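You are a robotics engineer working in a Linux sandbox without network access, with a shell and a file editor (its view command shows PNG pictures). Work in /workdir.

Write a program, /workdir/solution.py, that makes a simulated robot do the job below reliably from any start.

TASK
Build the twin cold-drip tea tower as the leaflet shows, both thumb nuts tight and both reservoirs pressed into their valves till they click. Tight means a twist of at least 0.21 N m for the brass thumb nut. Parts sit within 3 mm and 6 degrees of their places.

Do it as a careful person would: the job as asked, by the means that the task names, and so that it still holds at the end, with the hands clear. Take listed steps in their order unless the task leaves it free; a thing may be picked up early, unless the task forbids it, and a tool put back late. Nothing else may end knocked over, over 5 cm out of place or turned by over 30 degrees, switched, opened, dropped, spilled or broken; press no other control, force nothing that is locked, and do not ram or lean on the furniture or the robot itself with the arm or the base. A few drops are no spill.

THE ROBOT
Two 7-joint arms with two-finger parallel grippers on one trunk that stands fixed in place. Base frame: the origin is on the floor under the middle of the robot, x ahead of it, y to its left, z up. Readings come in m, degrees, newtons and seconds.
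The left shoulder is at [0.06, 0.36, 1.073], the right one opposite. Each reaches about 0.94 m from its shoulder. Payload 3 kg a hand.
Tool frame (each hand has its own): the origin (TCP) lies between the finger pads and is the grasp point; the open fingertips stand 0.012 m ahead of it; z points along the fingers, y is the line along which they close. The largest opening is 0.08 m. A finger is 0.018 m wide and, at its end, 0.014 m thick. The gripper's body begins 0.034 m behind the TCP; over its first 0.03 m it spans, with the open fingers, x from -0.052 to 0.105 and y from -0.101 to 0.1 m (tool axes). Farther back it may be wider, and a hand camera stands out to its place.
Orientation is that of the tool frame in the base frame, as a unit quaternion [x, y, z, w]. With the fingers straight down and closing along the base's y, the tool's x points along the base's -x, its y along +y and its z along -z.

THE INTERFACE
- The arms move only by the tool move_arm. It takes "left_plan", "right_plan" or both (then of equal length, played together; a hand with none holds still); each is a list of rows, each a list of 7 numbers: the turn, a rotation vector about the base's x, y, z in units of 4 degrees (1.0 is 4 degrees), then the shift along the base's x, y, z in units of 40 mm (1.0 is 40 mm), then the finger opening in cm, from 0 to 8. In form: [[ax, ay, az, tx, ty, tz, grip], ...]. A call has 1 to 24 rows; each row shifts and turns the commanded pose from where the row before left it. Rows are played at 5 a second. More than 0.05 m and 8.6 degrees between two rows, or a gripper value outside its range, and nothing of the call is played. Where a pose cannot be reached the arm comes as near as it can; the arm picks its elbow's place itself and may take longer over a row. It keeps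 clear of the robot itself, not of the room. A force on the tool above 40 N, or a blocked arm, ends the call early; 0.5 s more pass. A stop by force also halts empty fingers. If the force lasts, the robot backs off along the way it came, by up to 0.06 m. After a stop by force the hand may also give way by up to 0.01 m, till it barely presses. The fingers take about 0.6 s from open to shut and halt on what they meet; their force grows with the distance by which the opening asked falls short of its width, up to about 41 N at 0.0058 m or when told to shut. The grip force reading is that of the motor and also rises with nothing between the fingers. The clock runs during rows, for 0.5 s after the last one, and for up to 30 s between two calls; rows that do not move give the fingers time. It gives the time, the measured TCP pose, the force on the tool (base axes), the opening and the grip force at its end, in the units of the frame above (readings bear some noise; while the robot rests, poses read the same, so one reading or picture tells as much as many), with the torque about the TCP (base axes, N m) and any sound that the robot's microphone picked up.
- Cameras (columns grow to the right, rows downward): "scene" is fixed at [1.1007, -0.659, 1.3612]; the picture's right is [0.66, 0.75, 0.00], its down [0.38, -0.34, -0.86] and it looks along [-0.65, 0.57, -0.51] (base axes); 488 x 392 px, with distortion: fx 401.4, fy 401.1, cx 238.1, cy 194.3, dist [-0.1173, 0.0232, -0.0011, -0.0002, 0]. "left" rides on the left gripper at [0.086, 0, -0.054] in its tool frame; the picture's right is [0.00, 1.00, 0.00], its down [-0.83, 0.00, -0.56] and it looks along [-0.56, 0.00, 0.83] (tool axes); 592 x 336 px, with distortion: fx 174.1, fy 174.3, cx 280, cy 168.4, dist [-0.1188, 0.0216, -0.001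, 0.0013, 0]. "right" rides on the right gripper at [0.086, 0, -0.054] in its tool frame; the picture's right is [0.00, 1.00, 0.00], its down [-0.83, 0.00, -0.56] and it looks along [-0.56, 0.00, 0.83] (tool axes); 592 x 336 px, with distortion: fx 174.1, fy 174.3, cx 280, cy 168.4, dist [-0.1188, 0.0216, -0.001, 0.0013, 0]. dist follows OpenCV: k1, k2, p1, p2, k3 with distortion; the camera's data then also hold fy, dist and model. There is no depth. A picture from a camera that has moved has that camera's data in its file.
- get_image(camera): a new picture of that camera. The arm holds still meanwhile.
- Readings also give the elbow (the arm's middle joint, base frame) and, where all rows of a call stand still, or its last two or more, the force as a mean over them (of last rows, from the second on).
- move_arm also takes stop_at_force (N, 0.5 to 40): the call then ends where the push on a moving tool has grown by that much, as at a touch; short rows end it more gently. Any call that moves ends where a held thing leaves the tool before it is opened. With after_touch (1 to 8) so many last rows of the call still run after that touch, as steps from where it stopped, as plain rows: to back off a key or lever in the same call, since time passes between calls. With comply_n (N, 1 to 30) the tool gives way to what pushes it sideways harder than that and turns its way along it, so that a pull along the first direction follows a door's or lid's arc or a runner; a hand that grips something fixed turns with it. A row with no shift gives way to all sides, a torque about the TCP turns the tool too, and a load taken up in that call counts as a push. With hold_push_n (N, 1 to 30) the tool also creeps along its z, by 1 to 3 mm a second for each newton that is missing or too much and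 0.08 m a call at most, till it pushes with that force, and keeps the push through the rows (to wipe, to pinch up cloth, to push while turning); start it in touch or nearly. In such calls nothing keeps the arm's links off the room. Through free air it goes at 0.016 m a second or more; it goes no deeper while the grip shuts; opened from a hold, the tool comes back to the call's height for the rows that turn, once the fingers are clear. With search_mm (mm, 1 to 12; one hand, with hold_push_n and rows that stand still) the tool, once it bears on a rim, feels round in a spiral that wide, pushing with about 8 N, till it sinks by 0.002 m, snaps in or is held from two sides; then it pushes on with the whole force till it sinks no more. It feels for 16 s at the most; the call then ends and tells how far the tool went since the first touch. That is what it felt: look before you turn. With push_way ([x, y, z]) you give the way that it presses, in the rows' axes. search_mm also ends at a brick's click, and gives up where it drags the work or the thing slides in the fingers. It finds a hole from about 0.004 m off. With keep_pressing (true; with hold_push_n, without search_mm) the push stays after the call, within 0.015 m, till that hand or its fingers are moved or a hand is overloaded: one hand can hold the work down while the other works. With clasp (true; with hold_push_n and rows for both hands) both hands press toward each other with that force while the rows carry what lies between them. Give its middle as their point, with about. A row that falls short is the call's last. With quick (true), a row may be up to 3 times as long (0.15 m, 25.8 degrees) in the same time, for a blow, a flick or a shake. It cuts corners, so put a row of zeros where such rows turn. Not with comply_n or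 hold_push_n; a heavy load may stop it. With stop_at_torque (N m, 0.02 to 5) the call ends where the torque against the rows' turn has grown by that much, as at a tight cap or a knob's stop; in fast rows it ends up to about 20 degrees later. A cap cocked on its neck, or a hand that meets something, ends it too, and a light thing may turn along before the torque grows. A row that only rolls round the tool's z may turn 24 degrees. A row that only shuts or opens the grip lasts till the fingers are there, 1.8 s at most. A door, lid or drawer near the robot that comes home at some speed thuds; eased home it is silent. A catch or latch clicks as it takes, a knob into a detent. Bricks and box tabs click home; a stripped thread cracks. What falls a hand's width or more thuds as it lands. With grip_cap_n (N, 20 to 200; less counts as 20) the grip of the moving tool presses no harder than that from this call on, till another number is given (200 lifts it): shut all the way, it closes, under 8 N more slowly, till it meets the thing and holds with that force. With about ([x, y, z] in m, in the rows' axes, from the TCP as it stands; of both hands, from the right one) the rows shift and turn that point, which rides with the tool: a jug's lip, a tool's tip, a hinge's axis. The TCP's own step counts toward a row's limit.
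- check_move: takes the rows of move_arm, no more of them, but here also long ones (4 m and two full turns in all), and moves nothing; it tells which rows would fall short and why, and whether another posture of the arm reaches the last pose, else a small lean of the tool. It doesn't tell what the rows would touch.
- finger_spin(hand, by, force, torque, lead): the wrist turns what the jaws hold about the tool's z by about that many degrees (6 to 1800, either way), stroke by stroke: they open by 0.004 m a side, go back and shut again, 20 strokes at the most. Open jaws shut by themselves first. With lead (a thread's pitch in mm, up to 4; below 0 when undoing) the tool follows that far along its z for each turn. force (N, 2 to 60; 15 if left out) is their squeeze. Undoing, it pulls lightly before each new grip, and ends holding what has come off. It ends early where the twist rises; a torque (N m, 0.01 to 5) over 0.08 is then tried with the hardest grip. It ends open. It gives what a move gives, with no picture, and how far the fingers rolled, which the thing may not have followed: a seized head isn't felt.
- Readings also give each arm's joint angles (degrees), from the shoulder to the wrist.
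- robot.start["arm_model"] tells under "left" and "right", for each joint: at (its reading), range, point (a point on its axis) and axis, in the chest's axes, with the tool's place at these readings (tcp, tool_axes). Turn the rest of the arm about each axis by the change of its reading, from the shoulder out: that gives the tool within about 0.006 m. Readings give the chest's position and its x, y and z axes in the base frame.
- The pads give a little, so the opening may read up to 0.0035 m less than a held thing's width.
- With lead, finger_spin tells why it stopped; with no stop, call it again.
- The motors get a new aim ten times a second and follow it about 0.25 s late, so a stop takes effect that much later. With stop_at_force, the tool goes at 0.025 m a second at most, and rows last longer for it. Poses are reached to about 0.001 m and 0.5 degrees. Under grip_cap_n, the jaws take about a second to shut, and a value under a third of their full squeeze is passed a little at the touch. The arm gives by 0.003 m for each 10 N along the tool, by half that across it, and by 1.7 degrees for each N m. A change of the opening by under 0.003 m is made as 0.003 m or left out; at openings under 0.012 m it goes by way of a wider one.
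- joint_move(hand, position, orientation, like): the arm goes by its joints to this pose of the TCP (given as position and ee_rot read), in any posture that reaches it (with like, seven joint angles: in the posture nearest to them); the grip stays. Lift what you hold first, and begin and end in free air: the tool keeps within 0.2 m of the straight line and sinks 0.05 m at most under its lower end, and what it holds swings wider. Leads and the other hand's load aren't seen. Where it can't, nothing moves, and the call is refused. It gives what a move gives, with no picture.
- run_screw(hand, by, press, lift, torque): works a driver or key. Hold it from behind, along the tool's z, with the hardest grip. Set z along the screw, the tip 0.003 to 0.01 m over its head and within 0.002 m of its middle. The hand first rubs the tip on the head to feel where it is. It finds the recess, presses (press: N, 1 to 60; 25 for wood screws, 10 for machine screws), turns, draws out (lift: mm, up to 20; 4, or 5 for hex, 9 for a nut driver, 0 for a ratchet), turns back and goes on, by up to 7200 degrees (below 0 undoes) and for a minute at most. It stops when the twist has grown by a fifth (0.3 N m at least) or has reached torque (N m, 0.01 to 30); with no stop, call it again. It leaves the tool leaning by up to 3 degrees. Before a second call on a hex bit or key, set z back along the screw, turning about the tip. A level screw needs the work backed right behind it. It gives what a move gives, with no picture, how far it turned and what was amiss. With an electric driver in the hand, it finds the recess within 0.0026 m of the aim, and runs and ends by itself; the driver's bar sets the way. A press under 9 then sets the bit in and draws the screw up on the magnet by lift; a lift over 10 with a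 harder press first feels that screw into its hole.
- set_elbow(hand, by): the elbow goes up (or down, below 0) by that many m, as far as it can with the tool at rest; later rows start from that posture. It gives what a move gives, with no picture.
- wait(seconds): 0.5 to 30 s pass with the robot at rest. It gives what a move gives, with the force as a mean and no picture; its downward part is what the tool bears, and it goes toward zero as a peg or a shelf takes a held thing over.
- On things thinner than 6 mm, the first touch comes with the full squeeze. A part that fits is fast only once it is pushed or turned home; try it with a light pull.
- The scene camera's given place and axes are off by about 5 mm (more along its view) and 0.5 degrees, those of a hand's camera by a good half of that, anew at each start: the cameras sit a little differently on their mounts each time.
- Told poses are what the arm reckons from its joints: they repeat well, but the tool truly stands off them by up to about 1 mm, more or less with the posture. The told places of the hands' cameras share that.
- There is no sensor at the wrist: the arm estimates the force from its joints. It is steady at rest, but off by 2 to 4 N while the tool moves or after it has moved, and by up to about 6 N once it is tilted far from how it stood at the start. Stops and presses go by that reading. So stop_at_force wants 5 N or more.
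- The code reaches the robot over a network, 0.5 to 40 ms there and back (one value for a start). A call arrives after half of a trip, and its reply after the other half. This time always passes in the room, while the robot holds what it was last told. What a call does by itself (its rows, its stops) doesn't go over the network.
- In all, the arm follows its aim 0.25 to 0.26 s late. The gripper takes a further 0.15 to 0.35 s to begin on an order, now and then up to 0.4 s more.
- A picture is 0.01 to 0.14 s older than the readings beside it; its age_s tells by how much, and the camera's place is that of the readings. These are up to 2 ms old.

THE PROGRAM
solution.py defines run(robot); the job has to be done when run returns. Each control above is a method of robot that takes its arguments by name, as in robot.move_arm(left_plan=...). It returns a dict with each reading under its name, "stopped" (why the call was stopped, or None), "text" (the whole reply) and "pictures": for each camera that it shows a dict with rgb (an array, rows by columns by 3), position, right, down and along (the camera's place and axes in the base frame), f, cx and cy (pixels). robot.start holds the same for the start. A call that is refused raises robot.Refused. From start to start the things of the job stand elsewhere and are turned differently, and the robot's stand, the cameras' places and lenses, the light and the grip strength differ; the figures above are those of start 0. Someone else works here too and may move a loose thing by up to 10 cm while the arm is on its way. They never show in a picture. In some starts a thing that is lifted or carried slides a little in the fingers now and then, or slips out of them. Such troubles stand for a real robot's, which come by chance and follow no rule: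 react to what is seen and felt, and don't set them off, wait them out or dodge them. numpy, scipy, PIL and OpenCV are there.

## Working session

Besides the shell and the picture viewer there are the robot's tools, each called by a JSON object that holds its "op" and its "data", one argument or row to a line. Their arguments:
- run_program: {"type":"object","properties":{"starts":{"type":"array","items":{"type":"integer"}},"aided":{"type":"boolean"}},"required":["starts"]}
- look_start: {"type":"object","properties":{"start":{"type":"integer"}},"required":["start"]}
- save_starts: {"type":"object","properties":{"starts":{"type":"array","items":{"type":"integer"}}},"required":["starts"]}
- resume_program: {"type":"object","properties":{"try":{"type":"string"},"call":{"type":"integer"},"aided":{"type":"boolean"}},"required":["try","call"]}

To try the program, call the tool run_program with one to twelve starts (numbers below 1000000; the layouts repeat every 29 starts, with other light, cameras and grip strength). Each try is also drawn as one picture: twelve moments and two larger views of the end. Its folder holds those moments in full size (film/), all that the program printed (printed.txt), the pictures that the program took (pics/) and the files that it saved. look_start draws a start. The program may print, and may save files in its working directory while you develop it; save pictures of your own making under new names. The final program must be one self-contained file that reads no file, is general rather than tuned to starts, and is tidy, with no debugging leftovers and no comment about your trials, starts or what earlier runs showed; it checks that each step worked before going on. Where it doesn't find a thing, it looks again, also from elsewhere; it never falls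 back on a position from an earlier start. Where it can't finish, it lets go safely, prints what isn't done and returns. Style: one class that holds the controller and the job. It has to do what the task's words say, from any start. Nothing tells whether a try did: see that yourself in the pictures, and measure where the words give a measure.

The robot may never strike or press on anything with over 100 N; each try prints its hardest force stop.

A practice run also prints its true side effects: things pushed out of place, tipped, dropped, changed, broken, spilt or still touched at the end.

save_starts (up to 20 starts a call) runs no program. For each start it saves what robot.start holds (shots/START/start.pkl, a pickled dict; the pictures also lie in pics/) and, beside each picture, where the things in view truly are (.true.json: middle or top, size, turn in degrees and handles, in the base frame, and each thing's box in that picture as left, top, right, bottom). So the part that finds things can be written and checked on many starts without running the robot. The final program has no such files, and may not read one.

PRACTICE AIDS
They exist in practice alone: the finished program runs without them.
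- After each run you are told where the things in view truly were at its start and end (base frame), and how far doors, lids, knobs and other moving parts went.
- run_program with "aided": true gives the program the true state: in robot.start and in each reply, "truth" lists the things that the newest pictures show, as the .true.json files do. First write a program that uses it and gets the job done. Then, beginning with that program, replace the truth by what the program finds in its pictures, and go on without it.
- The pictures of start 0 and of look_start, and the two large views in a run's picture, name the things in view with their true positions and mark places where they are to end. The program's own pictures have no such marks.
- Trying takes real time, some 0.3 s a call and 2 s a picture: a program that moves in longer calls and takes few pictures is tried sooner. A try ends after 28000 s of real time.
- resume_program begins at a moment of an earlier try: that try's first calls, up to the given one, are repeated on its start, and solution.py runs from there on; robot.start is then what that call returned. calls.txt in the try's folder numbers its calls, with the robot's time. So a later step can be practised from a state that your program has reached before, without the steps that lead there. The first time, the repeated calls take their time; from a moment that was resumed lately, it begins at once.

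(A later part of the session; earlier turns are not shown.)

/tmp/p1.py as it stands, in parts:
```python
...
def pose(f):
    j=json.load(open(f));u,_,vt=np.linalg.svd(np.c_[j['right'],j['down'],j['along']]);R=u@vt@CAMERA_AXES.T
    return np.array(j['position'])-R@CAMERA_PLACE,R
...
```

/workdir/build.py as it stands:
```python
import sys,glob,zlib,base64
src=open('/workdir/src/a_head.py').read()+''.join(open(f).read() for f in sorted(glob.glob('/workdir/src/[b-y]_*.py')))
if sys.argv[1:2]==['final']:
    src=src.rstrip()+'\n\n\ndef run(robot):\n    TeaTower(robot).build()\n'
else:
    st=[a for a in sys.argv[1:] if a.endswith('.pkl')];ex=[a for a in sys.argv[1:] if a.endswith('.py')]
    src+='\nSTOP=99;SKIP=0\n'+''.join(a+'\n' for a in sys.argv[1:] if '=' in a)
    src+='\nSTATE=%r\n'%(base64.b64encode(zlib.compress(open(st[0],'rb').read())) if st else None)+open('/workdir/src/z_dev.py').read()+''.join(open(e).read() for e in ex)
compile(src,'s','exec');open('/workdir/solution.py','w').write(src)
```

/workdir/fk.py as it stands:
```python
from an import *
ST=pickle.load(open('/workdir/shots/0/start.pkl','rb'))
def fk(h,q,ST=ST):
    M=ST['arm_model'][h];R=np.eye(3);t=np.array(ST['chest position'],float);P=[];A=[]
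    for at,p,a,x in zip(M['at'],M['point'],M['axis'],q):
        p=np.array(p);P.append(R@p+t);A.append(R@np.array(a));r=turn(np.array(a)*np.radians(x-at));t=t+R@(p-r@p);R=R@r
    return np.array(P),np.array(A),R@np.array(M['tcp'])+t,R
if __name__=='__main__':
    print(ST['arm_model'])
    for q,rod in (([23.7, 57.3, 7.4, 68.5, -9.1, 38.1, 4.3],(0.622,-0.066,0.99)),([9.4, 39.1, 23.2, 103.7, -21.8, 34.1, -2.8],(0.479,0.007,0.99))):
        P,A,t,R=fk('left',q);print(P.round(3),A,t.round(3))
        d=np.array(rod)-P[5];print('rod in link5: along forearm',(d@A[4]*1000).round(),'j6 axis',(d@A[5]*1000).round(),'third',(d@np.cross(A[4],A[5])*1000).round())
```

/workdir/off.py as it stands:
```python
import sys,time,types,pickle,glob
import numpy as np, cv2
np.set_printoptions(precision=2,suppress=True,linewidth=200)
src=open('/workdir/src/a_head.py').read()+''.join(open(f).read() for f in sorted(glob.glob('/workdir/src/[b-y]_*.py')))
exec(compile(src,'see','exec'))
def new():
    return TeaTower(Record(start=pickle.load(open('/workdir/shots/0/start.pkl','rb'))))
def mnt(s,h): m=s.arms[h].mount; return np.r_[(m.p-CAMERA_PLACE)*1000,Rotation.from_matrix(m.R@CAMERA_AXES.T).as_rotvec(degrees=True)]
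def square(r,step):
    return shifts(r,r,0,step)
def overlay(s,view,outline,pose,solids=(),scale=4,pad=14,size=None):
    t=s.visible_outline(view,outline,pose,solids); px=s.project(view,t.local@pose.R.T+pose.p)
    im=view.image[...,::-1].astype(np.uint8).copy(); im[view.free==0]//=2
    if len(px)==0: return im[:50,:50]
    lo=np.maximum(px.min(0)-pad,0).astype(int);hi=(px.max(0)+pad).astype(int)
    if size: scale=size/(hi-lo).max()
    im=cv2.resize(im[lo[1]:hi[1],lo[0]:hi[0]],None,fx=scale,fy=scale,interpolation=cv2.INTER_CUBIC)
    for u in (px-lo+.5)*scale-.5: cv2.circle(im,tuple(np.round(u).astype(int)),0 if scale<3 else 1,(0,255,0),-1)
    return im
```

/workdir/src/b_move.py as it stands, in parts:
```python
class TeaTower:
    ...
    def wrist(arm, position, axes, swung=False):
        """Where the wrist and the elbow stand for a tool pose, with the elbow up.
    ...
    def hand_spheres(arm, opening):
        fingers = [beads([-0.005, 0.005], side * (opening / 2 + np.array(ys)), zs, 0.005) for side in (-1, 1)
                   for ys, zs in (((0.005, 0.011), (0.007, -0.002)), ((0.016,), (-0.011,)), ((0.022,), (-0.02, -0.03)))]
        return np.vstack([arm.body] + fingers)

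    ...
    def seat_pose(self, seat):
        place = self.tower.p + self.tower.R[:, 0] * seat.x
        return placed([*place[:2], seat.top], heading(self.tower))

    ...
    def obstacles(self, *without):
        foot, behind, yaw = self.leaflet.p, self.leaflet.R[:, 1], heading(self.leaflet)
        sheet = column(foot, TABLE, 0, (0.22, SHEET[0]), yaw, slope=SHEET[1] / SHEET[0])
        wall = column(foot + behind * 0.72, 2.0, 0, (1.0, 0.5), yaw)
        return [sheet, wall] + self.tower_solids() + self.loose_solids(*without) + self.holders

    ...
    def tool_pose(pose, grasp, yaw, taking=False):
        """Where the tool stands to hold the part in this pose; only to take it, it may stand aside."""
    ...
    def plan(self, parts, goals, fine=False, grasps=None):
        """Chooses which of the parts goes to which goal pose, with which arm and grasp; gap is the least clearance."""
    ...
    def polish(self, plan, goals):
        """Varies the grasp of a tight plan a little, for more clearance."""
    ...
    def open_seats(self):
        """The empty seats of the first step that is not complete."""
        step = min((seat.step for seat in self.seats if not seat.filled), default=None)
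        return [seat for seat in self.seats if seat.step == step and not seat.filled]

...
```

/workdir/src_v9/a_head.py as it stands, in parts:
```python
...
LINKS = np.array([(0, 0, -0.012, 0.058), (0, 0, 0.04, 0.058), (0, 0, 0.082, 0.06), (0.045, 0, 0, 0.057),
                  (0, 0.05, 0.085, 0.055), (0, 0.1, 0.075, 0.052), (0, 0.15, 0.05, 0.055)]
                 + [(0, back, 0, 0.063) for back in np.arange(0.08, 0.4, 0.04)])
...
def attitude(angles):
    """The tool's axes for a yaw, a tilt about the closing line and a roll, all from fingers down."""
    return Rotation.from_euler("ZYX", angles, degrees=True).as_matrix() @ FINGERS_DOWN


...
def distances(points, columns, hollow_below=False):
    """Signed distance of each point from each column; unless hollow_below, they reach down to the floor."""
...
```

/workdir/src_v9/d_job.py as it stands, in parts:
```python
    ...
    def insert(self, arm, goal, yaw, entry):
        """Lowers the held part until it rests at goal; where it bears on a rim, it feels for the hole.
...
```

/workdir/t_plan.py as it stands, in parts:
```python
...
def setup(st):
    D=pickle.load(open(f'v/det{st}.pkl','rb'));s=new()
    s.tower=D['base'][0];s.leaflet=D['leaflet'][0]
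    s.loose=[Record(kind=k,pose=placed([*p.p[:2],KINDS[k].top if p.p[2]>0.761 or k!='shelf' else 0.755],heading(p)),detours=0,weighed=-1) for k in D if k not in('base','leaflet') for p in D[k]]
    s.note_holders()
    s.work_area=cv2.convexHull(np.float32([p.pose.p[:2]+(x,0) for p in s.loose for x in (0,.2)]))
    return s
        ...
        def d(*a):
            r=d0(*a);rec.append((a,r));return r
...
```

```bash
cd /workdir; export OMP_NUM_THREADS=1; cat > /tmp/p4.py <<'E'
import sys;sys.path.insert(0,'/workdir')
from t_plan import *
from fk import fk,ST
from scipy.optimize import least_squares
def ik(h,p,ang):
    M=ST['arm_model'][h];x=np.delete(np.array(M['at']),2);P,A,t,R=fk(h,M['at']);a0=np.zeros(3)
    path=list(zip(np.linspace(t,[*p[:2],1.1],10),np.linspace(a0,ang,10)))+[(q,ang) for q in np.linspace([*p[:2],1.1],p,12)]
    for q,a in path:
        R=attitude(a)
        def f(x):
            P,A,t,Rr=fk(h,np.insert(x,2,0));return np.r_[(t-q)*10,Rotation.from_matrix(Rr@np.array(M['tool_axes']).T@R.T).as_rotvec()]
        x=least_squares(f,x,max_nfev=15).x
    return np.insert(x,2,0)
for st in map(int,sys.argv[1:]):
    s=setup(st)
    for x in s.seats: x.filled=x.step<6
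    s.loose=[p for p in s.loose if p.kind in('nut','valve','reservoir','lid')]
    for k in range(2):
        seats=s.open_seats();parts=[p for p in s.loose if p.kind=='nut'];goals=[s.seat_pose(x) for x in seats]
        P=s.polish(s.plan(parts,goals),goals);pos,ang=s.tool_pose(P.part.pose,P.grasp,P.take_yaw,True);R=attitude(ang)
        hand=s.hand_spheres(P.arm,P.grasp.opening);c=hand[:,:3]@R.T+pos;d=(distances(c,s.obstacles(P.part))-hand[:,3:]).min(1)
        ws=[s.wrist(P.arm,pos,R,sw) for sw in(0,1)]
        g=[(distances(w.centre+LINKS[:,:3]@[w.out,-w.forearm,-P.arm.side*w.left],s.obstacles(P.part))-LINKS[:,3:]).min()*1e3 for w in ws]
        if P.grasp.tilt: print(st,P.arm.hand,(P.part.pose.p[:2]*1e3).round(),'rel',((P.part.pose.p-s.tower.p)[:2]*1e3).round(),ang.round(),'put %.0f'%P.put_yaw,'hand %.0f at'%(d.min()*1e3),(hand[d.argmin(),:3]*1e3).round(),'links',np.round(g),'q',ik(P.arm.hand,pos,ang).round(),flush=True)
        seats[P.goal].filled=True;s.loose=[p for p in s.loose if p is not P.part]
        for a in s.arms.values(): a.parked=a is not P.arm
E
(python /tmp/p4.py $(seq 0 2 28) > /tmp/pa.txt & python /tmp/p4.py $(seq 1 2 27) > /tmp/pb.txt; wait); cat /tmp/pa.txt /tmp/pb.txt | sort -n
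```

```text
0 right [ 474. -208.] rel [ -38. -145.] [20. -8.  0.] put 28 hand 20 at [-10.  92. -44.] links [31. 31.] q [ 20.  25.   0. 150.   0.  -3.  -0.]
0 right [ 559. -185.] rel [  47. -123.] [-57.  24.   0.] put 41 hand 29 at [ 92.   0. -64.] links [35. 16.] q [ 15.  34.   0. 121.  38.  39.  39.]
1 right [ 450. -149.] rel [-59. -86.] [112. -32.   0.] put 28 hand 7 at [ -5. -36.   7.] links [26.  4.] q [  22.   26.    0.  138.   66.   35. -151.]
1 right [ 522. -164.] rel [  14. -101.] [-61.  32.   0.] put 41 hand 16 at [ 92.   0. -64.] links [38. 18.] q [ 16.  32.   0. 125.  50.  42.  34.]
2 right [ 635. -167.] rel [ 121. -107.] [111. -24.   0.] put 28 hand 25 at [-10. -92. -44.] links [27. 11.] q [  14.   41.    0.  108.   38.   41. -128.]
2 right [ 855. -199.] rel [ 341. -139.] [ 19. -16.   0.] put 41 hand 60 at [ 14.  92. -89.] links [19. 18.] q [ 11.  67.   0.  63.   4.  34. -11.]
3 right [ 641. -200.] rel [  35. -124.] [-57.  24.   0.] put 34 hand 29 at [ 92.   0. -64.] links [35. 19.] q [ 11.  43.   0. 104.  31.  47.  44.]
3 right [ 885. -149.] rel [279. -73.] [ 66. -40.   0.] put 23 hand -22 at [-10.  82. -44.] links [20. 20.] q [ 10.  81.   0.  40.  48.  46. -87.]
4 right [ 583. -187.] rel [  65. -130.] [-46.  24.   0.] put 41 hand 19 at [  0.  92. -55.] links [37. 21.] q [ 14.  37.   0. 114.  29.  46.  36.]
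4 right [ 807. -105.] rel [289. -48.] [107. -24.   0.] put 28 hand 7 at [-10.  92. -44.] links [23. 24.] q [  13.   93.    0.   12.   25.   78. -100.]
5 right [ 590. -217.] rel [  34. -117.] [111. -24.   0.] put 25 hand 48 at [ -5. -36.   7.] links [26. 15.] q [  11.   35.    0.  119.   41.   38. -135.]
5 right [ 682. -227.] rel [ 126. -126.] [-56.  16.   0.] put 32 hand 36 at [ 92.   0. -64.] links [24. 16.] q [ 9. 46.  0. 98. 21. 45. 49.]
6 right [ 523. -218.] rel [  22. -148.] [ 17. -16.   0.] put 28 hand 24 at [ 10.  92. -44.] links [16. 16.] q [ 17.  29.   0. 146.   0. -11.  -0.]
6 right [ 587. -169.] rel [ 85. -98.] [-96.  32.   0.] put 40 hand 16 at [ 92.   0. -64.] links [34. 31.] q [ 17.  35.   0. 122.  73.  31.  46.]
7 right [ 574. -190.] rel [  50. -137.] [ 18. -16.   0.] put 28 hand 14 at [-10.  92. -44.] links [23. 23.] q [ 18.  33.   0. 135.   0.  -4.  -0.]
7 right [ 810. -188.] rel [ 285. -135.] [85. -8.  0.] put 42 hand 34 at [-10.  92. -44.] links [20. 18.] q [ 12.  65.   0.  64.  10.  50. -80.]
8 right [ 743. -213.] rel [ 225. -129.] [-16.  16.   0.] put 26 hand 29 at [ 10.  92. -44.] links [20. 19.] q [10. 60.  0. 69.  8. 65. 22.]
9 right [ 544. -165.] rel [  28. -104.] [-54.  32.   0.] put 56 hand 20 at [ 5. 36.  7.] links [39. 20.] q [ 15.  35.   0. 119.  43.  47.  34.]
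10 right [ 681. -106.] rel [  89. -115.] [118. -24.   0.] put 41 hand 22 at [-10. -92. -44.] links [41. 27.] q [  18.   50.    0.   90.   32.   49. -124.]
10 right [604. -94.] rel [  12. -103.] [114. -24.   0.] put 30 hand 24 at [ -5. -36.   7.] links [29.  9.] q [  22.   41.    0.  109.   41.   39. -126.]
11 left [855. 119.] rel [290. 175.] [-185.   24.    0.] put -46 hand 16 at [-10.  82. -44.] links [60. 65.] q [  17.   69.    0.   62.  -11.   25. -158.]
11 right [ 593. -168.] rel [  28. -112.] [108. -24.   0.] put 26 hand 31 at [ -5. -36.   7.] links [32. 11.] q [  16.   36.    0.  117.   44.   36. -130.]
12 right [829. -67.] rel [285.   5.] [-95.  44.   0.] put -30 hand -19 at [-15. -82. -89.] links [ 3. 11.] q [14. 78.  0. 45. 54. 54. 78.]
13 right [ 636. -190.] rel [ 134. -113.] [112. -24.   0.] put 40 hand 26 at [-10. -92. -44.] links [32. 17.] q [  12.   41.    0.  108.   37.   42. -130.]
13 right [ 766. -187.] rel [ 263. -110.] [138. -16.   0.] put 27 hand 35 at [-48. -12. -44.] links [35. 34.] q [  11.   63.    0.   64.   14.   63. -135.]
14 right [ 539. -169.] rel [  28. -103.] [-46.  32.   0.] put 41 hand 8 at [ -17.   61. -100.] links [30. 11.] q [ 15.  36.   0. 118.  37.  50.  31.]
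14 right [ 596. -170.] rel [  85. -104.] [ 47. -30.   0.] put 28 hand 6 at [-11. -72. -44.] links [-3. -6.] q [  23.   35.    0.  121.  106.   12. -128.]
15 right [ 555. -207.] rel [  33. -138.] [ 17. -16.   0.] put 26 hand 15 at [-10.  92. -44.] links [27. 27.] q [ 17.  31.   0. 140.   0.  -7.  -0.]
16 right [ 660. -190.] rel [  50. -126.] [136. -24.   0.] put 24 hand 29 at [  0. -92. -44.] links [31. 20.] q [  11.   47.    0.   95.   24.   55. -142.]
17 right [ 797. -144.] rel [283. -74.] [108. -16.   0.] put 40 hand 23 at [-11.  72. -44.] links [14. 14.] q [ 12. 102.   0.  -4.  16.  85. -98.]
18 right [ 540. -137.] rel [ -34. -126.] [121. -24.   0.] put 30 hand 41 at [ -5. -36.   7.] links [37. 17.] q [  21.   33.    0.  123.   43.   36. -137.]
18 right [ 806. -154.] rel [ 232. -143.] [47. -8.  0.] put 40 hand 22 at [-10.  92. -44.] links [27. 24.] q [ 15.  63.   0.  68.   6.  42. -37.]
19 right [ 524. -175.] rel [  26. -111.] [-50.  32.   0.] put 42 hand 22 at [ 5. 36.  7.] links [40. 19.] q [ 15.  33.   0. 122.  41.  47.  30.]
20 right [ 495. -190.] rel [ -31. -119.] [ 81. -24.   0.] put 40 hand 50 at [-5. 36.  7.] links [30. 14.] q [  22.   26.    0.  137.   81.   21. -137.]
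21 left [397. 211.] rel [-98. 265.] [-24.  16.   0.] put -37 hand 38 at [ 10.  92. -44.] links [116. 116.] q [ 24.  20.   0. 149.   0.  27.  -0.]
21 right [ 467. -154.] rel [-28. -99.] [-61.  32.   0.] put 44 hand 15 at [ 92.   0. -64.] links [38. 13.] q [ 20.  28.   0. 134.  57.  39.  29.]
22 right [ 527. -212.] rel [  33. -138.] [ 18. -16.   0.] put 42 hand 15 at [-10.  92. -44.] links [20. 20.] q [ 18.  30.   0. 145.   0. -10.  -0.]
23 right [ 481. -201.] rel [ -28. -146.] [21. -8.  0.] put 42 hand 19 at [ 92.   0. -64.] links [27. 27.] q [ 21.  25.   0. 148.   1.  -2.  -1.]
23 right [ 586. -162.] rel [  77. -107.] [-71.  32.   0.] put 5 hand 17 at [ 10.  92. -44.] links [52. 36.] q [ 14.  37.   0. 116.  52.  42.  42.]
24 right [ 538. -175.] rel [  38. -113.] [-47.  32.   0.] put 28 hand 21 at [-10.  92. -44.] links [39. 20.] q [ 14.  35.   0. 119.  37.  50.  30.]
25 right [ 524. -159.] rel [  30. -125.] [-57.  24.   0.] put 31 hand 30 at [ 92.   0. -64.] links [39. 16.] q [ 19.  31.   0. 126.  42.  36.  39.]
25 right [ 660. -146.] rel [ 167. -112.] [116. -24.   0.] put 46 hand 31 at [-10. -82. -44.] links [30. 15.] q [  15.   46.    0.   99.   34.   45. -127.]
26 right [ 598. -106.] rel [  37. -102.] [-59.  32.   0.] put 43 hand 15 at [ 5. 36.  7.] links [45. 25.] q [ 19.  42.   0. 106.  44.  49.  43.]
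26 right [ 822. -168.] rel [ 262. -164.] [58. -8.  0.] put 30 hand 22 at [-10.  92. -44.] links [33. 30.] q [ 13.  67.   0.  61.   8.  47. -50.]
27 right [ 627. -172.] rel [ 125. -103.] [-74.  32.   0.] put 28 hand 19 at [ 92.   0. -64.] links [50. 35.] q [ 12.  41.   0. 109.  49.  45.  46.]
28 right [ 625. -202.] rel [ 100. -151.] [16. -8.  0.] put 41 hand 25 at [-10.  92. -44.] links [18. 18.] q [ 16.  36.   0. 122.  -0.  13.   0.]
```

```bash
cd /workdir; python build.py final; awk 'length>120' solution.py; cp solution.py final_v2.py; cp -r src src_v10; diff final_v1.py final_v2.py
```

```text
521,526c521,531
<     def wrist(arm, position, axes):
<         """Where the wrist and the elbow stand for a tool pose, with the elbow up."""
<         down = axes[:, 2]
<         forearm = outward = (position - 0.207 * down - arm.shoulder) * (1, 1, 0)
<         for _ in range(3):
<             out = forearm + 0.8 * outward / np.linalg.norm(outward)
---
>     def wrist(arm, position, axes, swung=False):
>         """Where the wrist and the elbow stand for a tool pose, with the elbow up.
> 
>         The straighter the wrist, the more freely it swings round the tool's axis; swung gives the far end of that.
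>         """
>         down, outward = axes[:, 2], (position - 0.207 * axes[:, 2] - arm.shoulder) * (1, 1, 0)
>         forearm = outward = outward / np.linalg.norm(outward)
>         ahead = outward - down * (outward @ down)
>         ahead /= np.linalg.norm(ahead)
>         for _ in range(3 + swung):
>             out = forearm + (max(0.0, 0.1 - forearm @ ahead) * ahead if swung else 0.8 * outward)
582,585c587,591
<         wrist, hand, body = self.wrist(arm, position, axes), self.hand_spheres(arm, opening), len(arm.body)
<         centres = np.vstack([hand[:, :3] @ axes.T + position,
<                              wrist.centre + LINKS[:, :3] @ [wrist.out, -wrist.forearm, -arm.side * wrist.left]])
<         radii = np.r_[hand[:, 3], LINKS[:, 3]][:, None]
---
>         hand, body = self.hand_spheres(arm, opening), len(arm.body)
>         wrists = [self.wrist(arm, position, axes, swung) for swung in (False, True)]
>         centres = np.vstack([hand[:, :3] @ axes.T + position] + [
>             wrist.centre + LINKS[:, :3] @ [wrist.out, -wrist.forearm, -arm.side * wrist.left] for wrist in wrists])
>         radii = np.r_[hand[:, 3], LINKS[:, 3], LINKS[:, 3]][:, None]
```

{"op": "run_program", "data": {
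  "starts": [146,137]
}}

```text
start 146: the program ran to its end; ended at 1279 s after 689 calls; force stops 0; side effects: none; picture: runs/035_start146/film.png
truly, at the start (base frame, m): tower base middle [0.51, -0.066, 0.865], turned 0.0 degrees; tower shelf middle [0.616, 0.166, 0.759], turned 3.0 degrees; glass beaker middle [0.277, -0.182, 0.773], turned 136.0 degrees; amber brew glass middle [0.528, 0.049, 0.791], turned 6.0 degrees; white filter middle [0.373, -0.201, 0.772], turned 100.0 degrees; brass spacer middle [0.696, -0.014, 0.786], turned 15.0 degrees; black drip valve middle [0.439, 0.04, 0.77], turned 6.0 degrees; wooden lid middle [0.3, 0.014, 0.754], turned 166.0 degrees; tower shelf middle [0.612, 0.252, 0.759], turned 3.0 degrees; glass beaker middle [0.762, -0.239, 0.773], turned 22.0 degrees; amber brew glass middle [0.638, 0.046, 0.791], turned 4.0 degrees; white filter middle [0.627, -0.2, 0.772], turned 113.0 degrees; brass spacer middle [0.771, -0.033, 0.786], turned 36.0 degrees; black drip valve middle [0.728, 0.051, 0.77], turned 4.0 degrees; wooden lid middle [0.301, 0.123, 0.754], turned -43.0 degrees; brass thumb nut middle [0.451, -0.152, 0.748], turned 2.0 degrees
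truly, at the end (base frame, m): tower base middle [0.51, -0.066, 0.865], turned 0.0 degrees; tower shelf middle [0.51, -0.066, 0.859], turned -180.0 degrees; glass beaker middle [0.467, -0.066, 0.794], turned 159.0 degrees; amber brew glass middle [0.552, -0.067, 0.882], turned 23.0 degrees; white filter middle [0.468, -0.068, 0.904], turned 109.0 degrees; brass spacer middle [0.398, -0.066, 0.913], turned 68.0 degrees; black drip valve middle [0.552, -0.067, 0.968], turned 29.0 degrees; wooden lid middle [0.467, -0.067, 1.063], turned 112.0 degrees; tower shelf middle [0.509, -0.066, 0.966], turned -180.0 degrees; glass beaker middle [0.552, -0.066, 0.794], turned 4.0 degrees; amber brew glass middle [0.468, -0.067, 0.882], turned 27.0 degrees; white filter middle [0.552, -0.067, 0.904], turned 108.0 degrees; brass spacer middle [0.622, -0.066, 0.913], turned 36.0 degrees; black drip valve middle [0.468, -0.067, 0.968], turned 58.0 degrees; wooden lid middle [0.552, -0.067, 1.063], turned -76.0 degrees; brass thumb nut middle [0.622, -0.066, 0.982], turned -115.0 degrees
A beaker stands in its seat.
A beaker stands in its seat.
A shelf stands in its seat.
A brew glass stands in its seat.
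A brew glass stands in its seat.
A filter stands in its seat.
A filter stands in its seat.
A spacer stands in its seat.
A spacer stands in its seat.
A shelf stands in its seat.
A nut stands in its seat.
The nut bears a twist of 0.38 N m.
A nut stands in its seat.
The nut bears a twist of 0.34 N m.
A valve stands in its seat.
A valve stands in its seat.
The reservoir clicked.
A reservoir stands in its seat.
The reservoir clicked.
A reservoir stands in its seat.
A lid stands in its seat.
A lid stands in its seat.
The tower is built.

start 137: the program ran to its end; ended at 1290 s after 701 calls; force stops 0; side effects: none; picture: runs/035_start137/film.png
truly, at the start (base frame, m): tower base middle [0.495, -0.055, 0.865], turned -1.0 degrees; tower shelf middle [0.596, 0.17, 0.759], turned -3.0 degrees; glass beaker middle [0.32, -0.175, 0.773], turned -113.0 degrees; amber brew glass middle [0.538, 0.052, 0.791], turned -4.0 degrees; white filter middle [0.425, -0.225, 0.772], turned 2.0 degrees; brass spacer middle [0.704, -0.013, 0.786], turned -22.0 degrees; black drip valve middle [0.449, 0.058, 0.77], turned -4.0 degrees; wooden lid middle [0.309, 0.093, 0.754], turned 34.0 degrees; tower shelf middle [0.6, 0.256, 0.759], turned -3.0 degrees; glass beaker middle [0.804, -0.124, 0.773], turned -34.0 degrees; amber brew glass middle [0.627, 0.052, 0.791], turned 1.0 degrees; white filter middle [0.674, -0.219, 0.772], turned 166.0 degrees; brass spacer middle [0.743, -0.037, 0.786], turned -3.0 degrees; black drip valve middle [0.717, 0.053, 0.77], turned 1.0 degrees; wooden lid middle [0.302, 0.245, 0.754], turned 65.0 degrees; brass thumb nut middle [0.398, 0.209, 0.748], turned -33.0 degrees
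truly, at the end (base frame, m): tower base middle [0.495, -0.055, 0.865], turned -1.0 degrees; tower shelf middle [0.495, -0.055, 0.966], turned -1.0 degrees; glass beaker middle [0.453, -0.054, 0.794], turned -95.0 degrees; amber brew glass middle [0.452, -0.055, 0.882], turned 19.0 degrees; white filter middle [0.451, -0.056, 0.904], turned 20.0 degrees; brass spacer middle [0.383, -0.054, 0.913], turned 21.0 degrees; black drip valve middle [0.452, -0.055, 0.968], turned 14.0 degrees; wooden lid middle [0.537, -0.057, 1.063], turned 6.0 degrees; tower shelf middle [0.495, -0.055, 0.859], turned -1.0 degrees; glass beaker middle [0.538, -0.055, 0.794], turned 125.0 degrees; amber brew glass middle [0.537, -0.057, 0.882], turned -67.0 degrees; white filter middle [0.537, -0.057, 0.904], turned -178.0 degrees; brass spacer middle [0.607, -0.057, 0.913], turned 57.0 degrees; black drip valve middle [0.537, -0.057, 0.968], turned -52.0 degrees; wooden lid middle [0.452, -0.055, 1.063], turned 48.0 degrees; brass thumb nut middle [0.383, -0.054, 0.982], turned -91.0 degrees
Setback: the beaker is not where it was.
A beaker stands in its seat.
A beaker stands in its seat.
A shelf stands in its seat.
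A brew glass stands in its seat.
A brew glass stands in its seat.
A filter stands in its seat.
A filter stands in its seat.
A spacer stands in its seat.
A spacer stands in its seat.
A shelf stands in its seat.
A nut stands in its seat.
The nut bears a twist of 0.31 N m.
A nut stands in its seat.
The nut bears a twist of 0.36 N m.
A valve stands in its seat.
A valve stands in its seat.
The reservoir clicked.
A reservoir stands in its seat.
The reservoir clicked.
A reservoir stands in its seat.
A lid stands in its seat.
A lid stands in its seat.
The tower is built.
```

```bash
cd /workdir && cmp solution.py final_v2.py && echo same; wc solution.py; ls runs | tail -8
```

```text
same
 1731 11275 98129 solution.py
031_start65
032_start65
033_start83
033_start94
034_start117
034_start118
035_start137
035_start146
```

View /workdir/runs/035_start146/film.png

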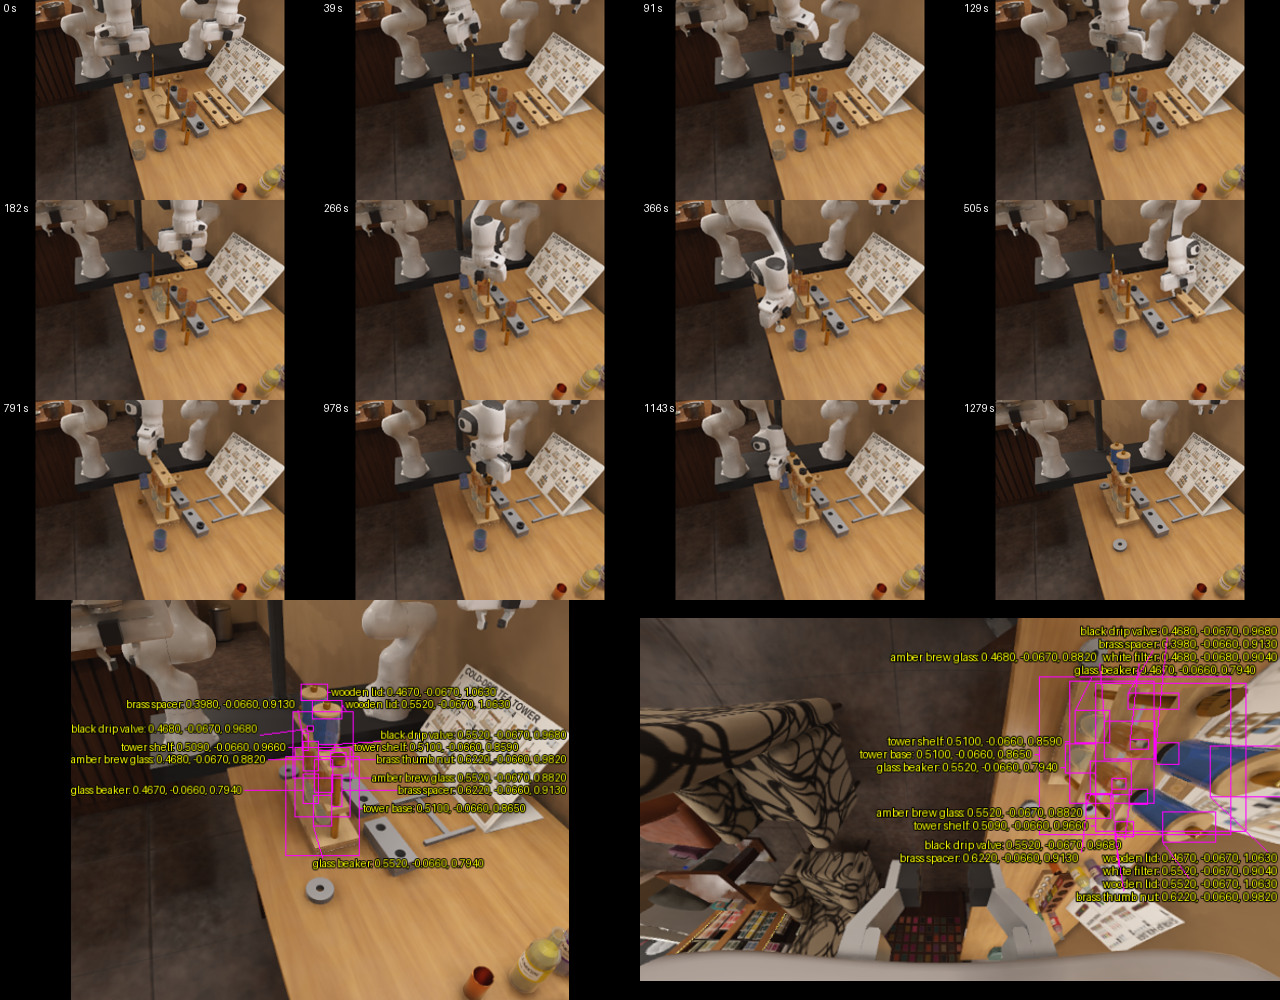

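View /workdir/runs/035_start137/film.png

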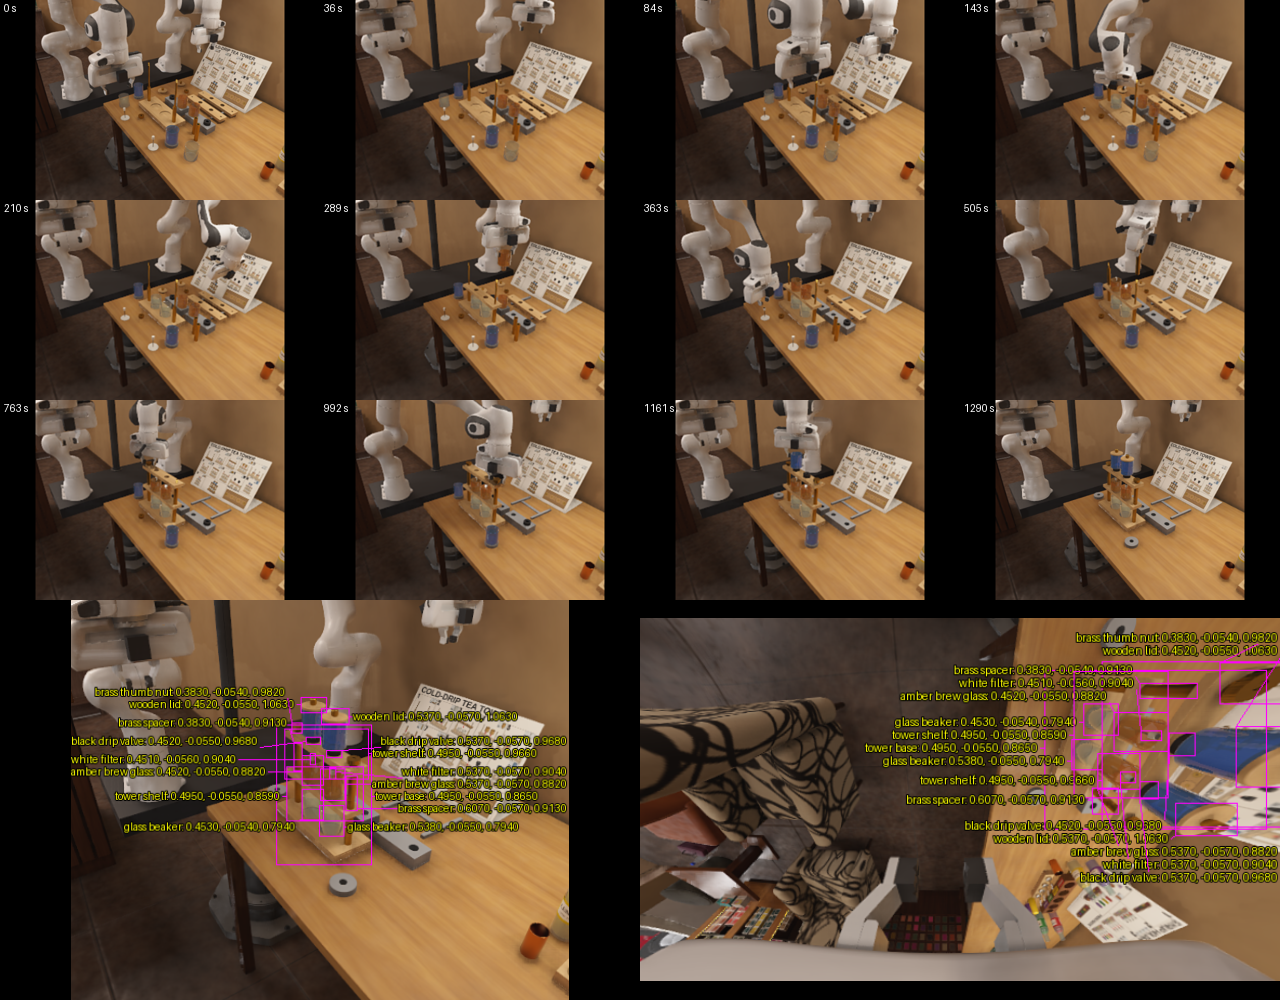

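{"op": "run_program", "data": {
  "starts": [121,122]
}}

```text
start 121: the program ran to its end; ended at 1297 s after 705 calls; force stops 0; side effects: none; picture: runs/036_start121/film.png
truly, at the start (base frame, m): tower base middle [0.555, -0.096, 0.865], turned 11.0 degrees; tower shelf middle [0.659, 0.147, 0.759], turned -7.0 degrees; glass beaker middle [0.331, -0.228, 0.773], turned 124.0 degrees; amber brew glass middle [0.556, 0.039, 0.791], turned 4.0 degrees; white filter middle [0.508, -0.226, 0.772], turned 127.0 degrees; brass spacer middle [0.626, 0.051, 0.786], turned -4.0 degrees; black drip valve middle [0.466, 0.033, 0.77], turned 4.0 degrees; wooden lid middle [0.445, 0.129, 0.754], turned -64.0 degrees; tower shelf middle [0.67, 0.232, 0.759], turned -7.0 degrees; glass beaker middle [0.765, -0.192, 0.773], turned -77.0 degrees; amber brew glass middle [0.695, 0.05, 0.791], turned -1.0 degrees; white filter middle [0.85, -0.132, 0.772], turned 18.0 degrees; brass spacer middle [0.821, -0.033, 0.786], turned 34.0 degrees; black drip valve middle [0.785, 0.048, 0.77], turned -1.0 degrees; wooden lid middle [0.357, 0.023, 0.754], turned 19.0 degrees; brass thumb nut middle [0.681, -0.223, 0.748], turned -48.0 degrees
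truly, at the end (base frame, m): tower base middle [0.555, -0.096, 0.865], turned 11.0 degrees; tower shelf middle [0.556, -0.096, 0.966], turned 11.0 degrees; glass beaker middle [0.596, -0.088, 0.794], turned 40.0 degrees; amber brew glass middle [0.597, -0.09, 0.882], turned 6.0 degrees; white filter middle [0.514, -0.106, 0.904], turned 100.0 degrees; brass spacer middle [0.665, -0.076, 0.913], turned -27.0 degrees; black drip valve middle [0.597, -0.089, 0.968], turned -22.0 degrees; wooden lid middle [0.597, -0.089, 1.063], turned -72.0 degrees; tower shelf middle [0.555, -0.097, 0.859], turned 11.0 degrees; glass beaker middle [0.513, -0.105, 0.794], turned 26.0 degrees; amber brew glass middle [0.514, -0.105, 0.882], turned 8.0 degrees; white filter middle [0.596, -0.09, 0.904], turned -19.0 degrees; brass spacer middle [0.445, -0.117, 0.913], turned 47.0 degrees; black drip valve middle [0.514, -0.105, 0.968], turned -40.0 degrees; wooden lid middle [0.514, -0.104, 1.063], turned -4.0 degrees; brass thumb nut middle [0.665, -0.075, 0.982], turned 0.0 degrees
Setback: the beaker is not where it was.
A beaker stands in its seat.
A beaker stands in its seat.
A shelf stands in its seat.
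A brew glass stands in its seat.
A brew glass stands in its seat.
A filter stands in its seat.
A filter stands in its seat.
A spacer stands in its seat.
A spacer stands in its seat.
A shelf stands in its seat.
A nut stands in its seat.
The nut bears a twist of 0.42 N m.
A nut stands in its seat.
The nut bears a twist of 0.49 N m.
A valve stands in its seat.
A valve stands in its seat.
The reservoir clicked.
A reservoir stands in its seat.
The reservoir clicked.
A reservoir stands in its seat.
A lid stands in its seat.
A lid stands in its seat.
The tower is built.

start 122: the program ran to its end; ended at 1422 s after 747 calls; force stops 0; side effects: none; picture: runs/036_start122/film.png
truly, at the start (base frame, m): tower base middle [0.503, -0.07, 0.865], turned 4.0 degrees; tower shelf middle [0.54, 0.165, 0.759], turned 6.0 degrees; glass beaker middle [0.298, -0.214, 0.773], turned 138.0 degrees; amber brew glass middle [0.531, 0.049, 0.791], turned -5.0 degrees; white filter middle [0.409, -0.215, 0.772], turned -10.0 degrees; brass spacer middle [0.679, -0.016, 0.786], turned -4.0 degrees; black drip valve middle [0.441, 0.056, 0.77], turned -5.0 degrees; wooden lid middle [0.286, -0.022, 0.754], turned -112.0 degrees; tower shelf middle [0.531, 0.25, 0.759], turned 6.0 degrees; glass beaker middle [0.839, -0.137, 0.773], turned 151.0 degrees; amber brew glass middle [0.617, 0.054, 0.791], turned 0.0 degrees; white filter middle [0.808, 0.079, 0.772], turned -7.0 degrees; brass spacer middle [0.786, -0.07, 0.786], turned 14.0 degrees; black drip valve middle [0.707, 0.054, 0.77], turned 0.0 degrees; wooden lid middle [0.325, 0.073, 0.754], turned -65.0 degrees; brass thumb nut middle [0.525, -0.218, 0.748], turned -95.0 degrees
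truly, at the end (base frame, m): tower base middle [0.503, -0.071, 0.865], turned 4.0 degrees; tower shelf middle [0.503, -0.071, 0.966], turned 4.0 degrees; glass beaker middle [0.461, -0.074, 0.794], turned 134.0 degrees; amber brew glass middle [0.546, -0.068, 0.882], turned 7.0 degrees; white filter middle [0.461, -0.075, 0.904], turned -14.0 degrees; brass spacer middle [0.391, -0.079, 0.913], turned -54.0 degrees; black drip valve middle [0.545, -0.068, 0.968], turned -22.0 degrees; wooden lid middle [0.461, -0.073, 1.063], turned -99.0 degrees; tower shelf middle [0.503, -0.071, 0.859], turned -176.0 degrees; glass beaker middle [0.544, -0.067, 0.794], turned 150.0 degrees; amber brew glass middle [0.461, -0.075, 0.882], turned 19.0 degrees; white filter middle [0.546, -0.067, 0.904], turned -30.0 degrees; brass spacer middle [0.615, -0.062, 0.913], turned 29.0 degrees; black drip valve middle [0.461, -0.073, 0.968], turned -34.0 degrees; wooden lid middle [0.545, -0.069, 1.063], turned -92.0 degrees; brass thumb nut middle [0.391, -0.079, 0.982], turned -99.0 degrees
A beaker stands in its seat.
Setback: the beaker is not where it was.
A beaker stands in its seat.
A shelf stands in its seat.
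A brew glass stands in its seat.
A brew glass stands in its seat.
A filter stands in its seat.
A filter stands in its seat.
A spacer stands in its seat.
A spacer stands in its seat.
A shelf stands in its seat.
A nut stands in its seat.
The nut bears a twist of 0.37 N m.
A nut stands in its seat.
The nut bears a twist of 0.41 N m.
A valve stands in its seat.
A valve stands in its seat.
The reservoir clicked.
A reservoir stands in its seat.
The reservoir clicked.
A reservoir stands in its seat.
A lid stands in its seat.
Setback: the lid slipped out of the fingers.
A lid stands in its seat.
The tower is built.
```

```bash
cd /workdir && cmp solution.py final_v2.py && echo same; ls runs | tail -4
```

```text
same
035_start137
035_start146
036_start121
036_start122
```

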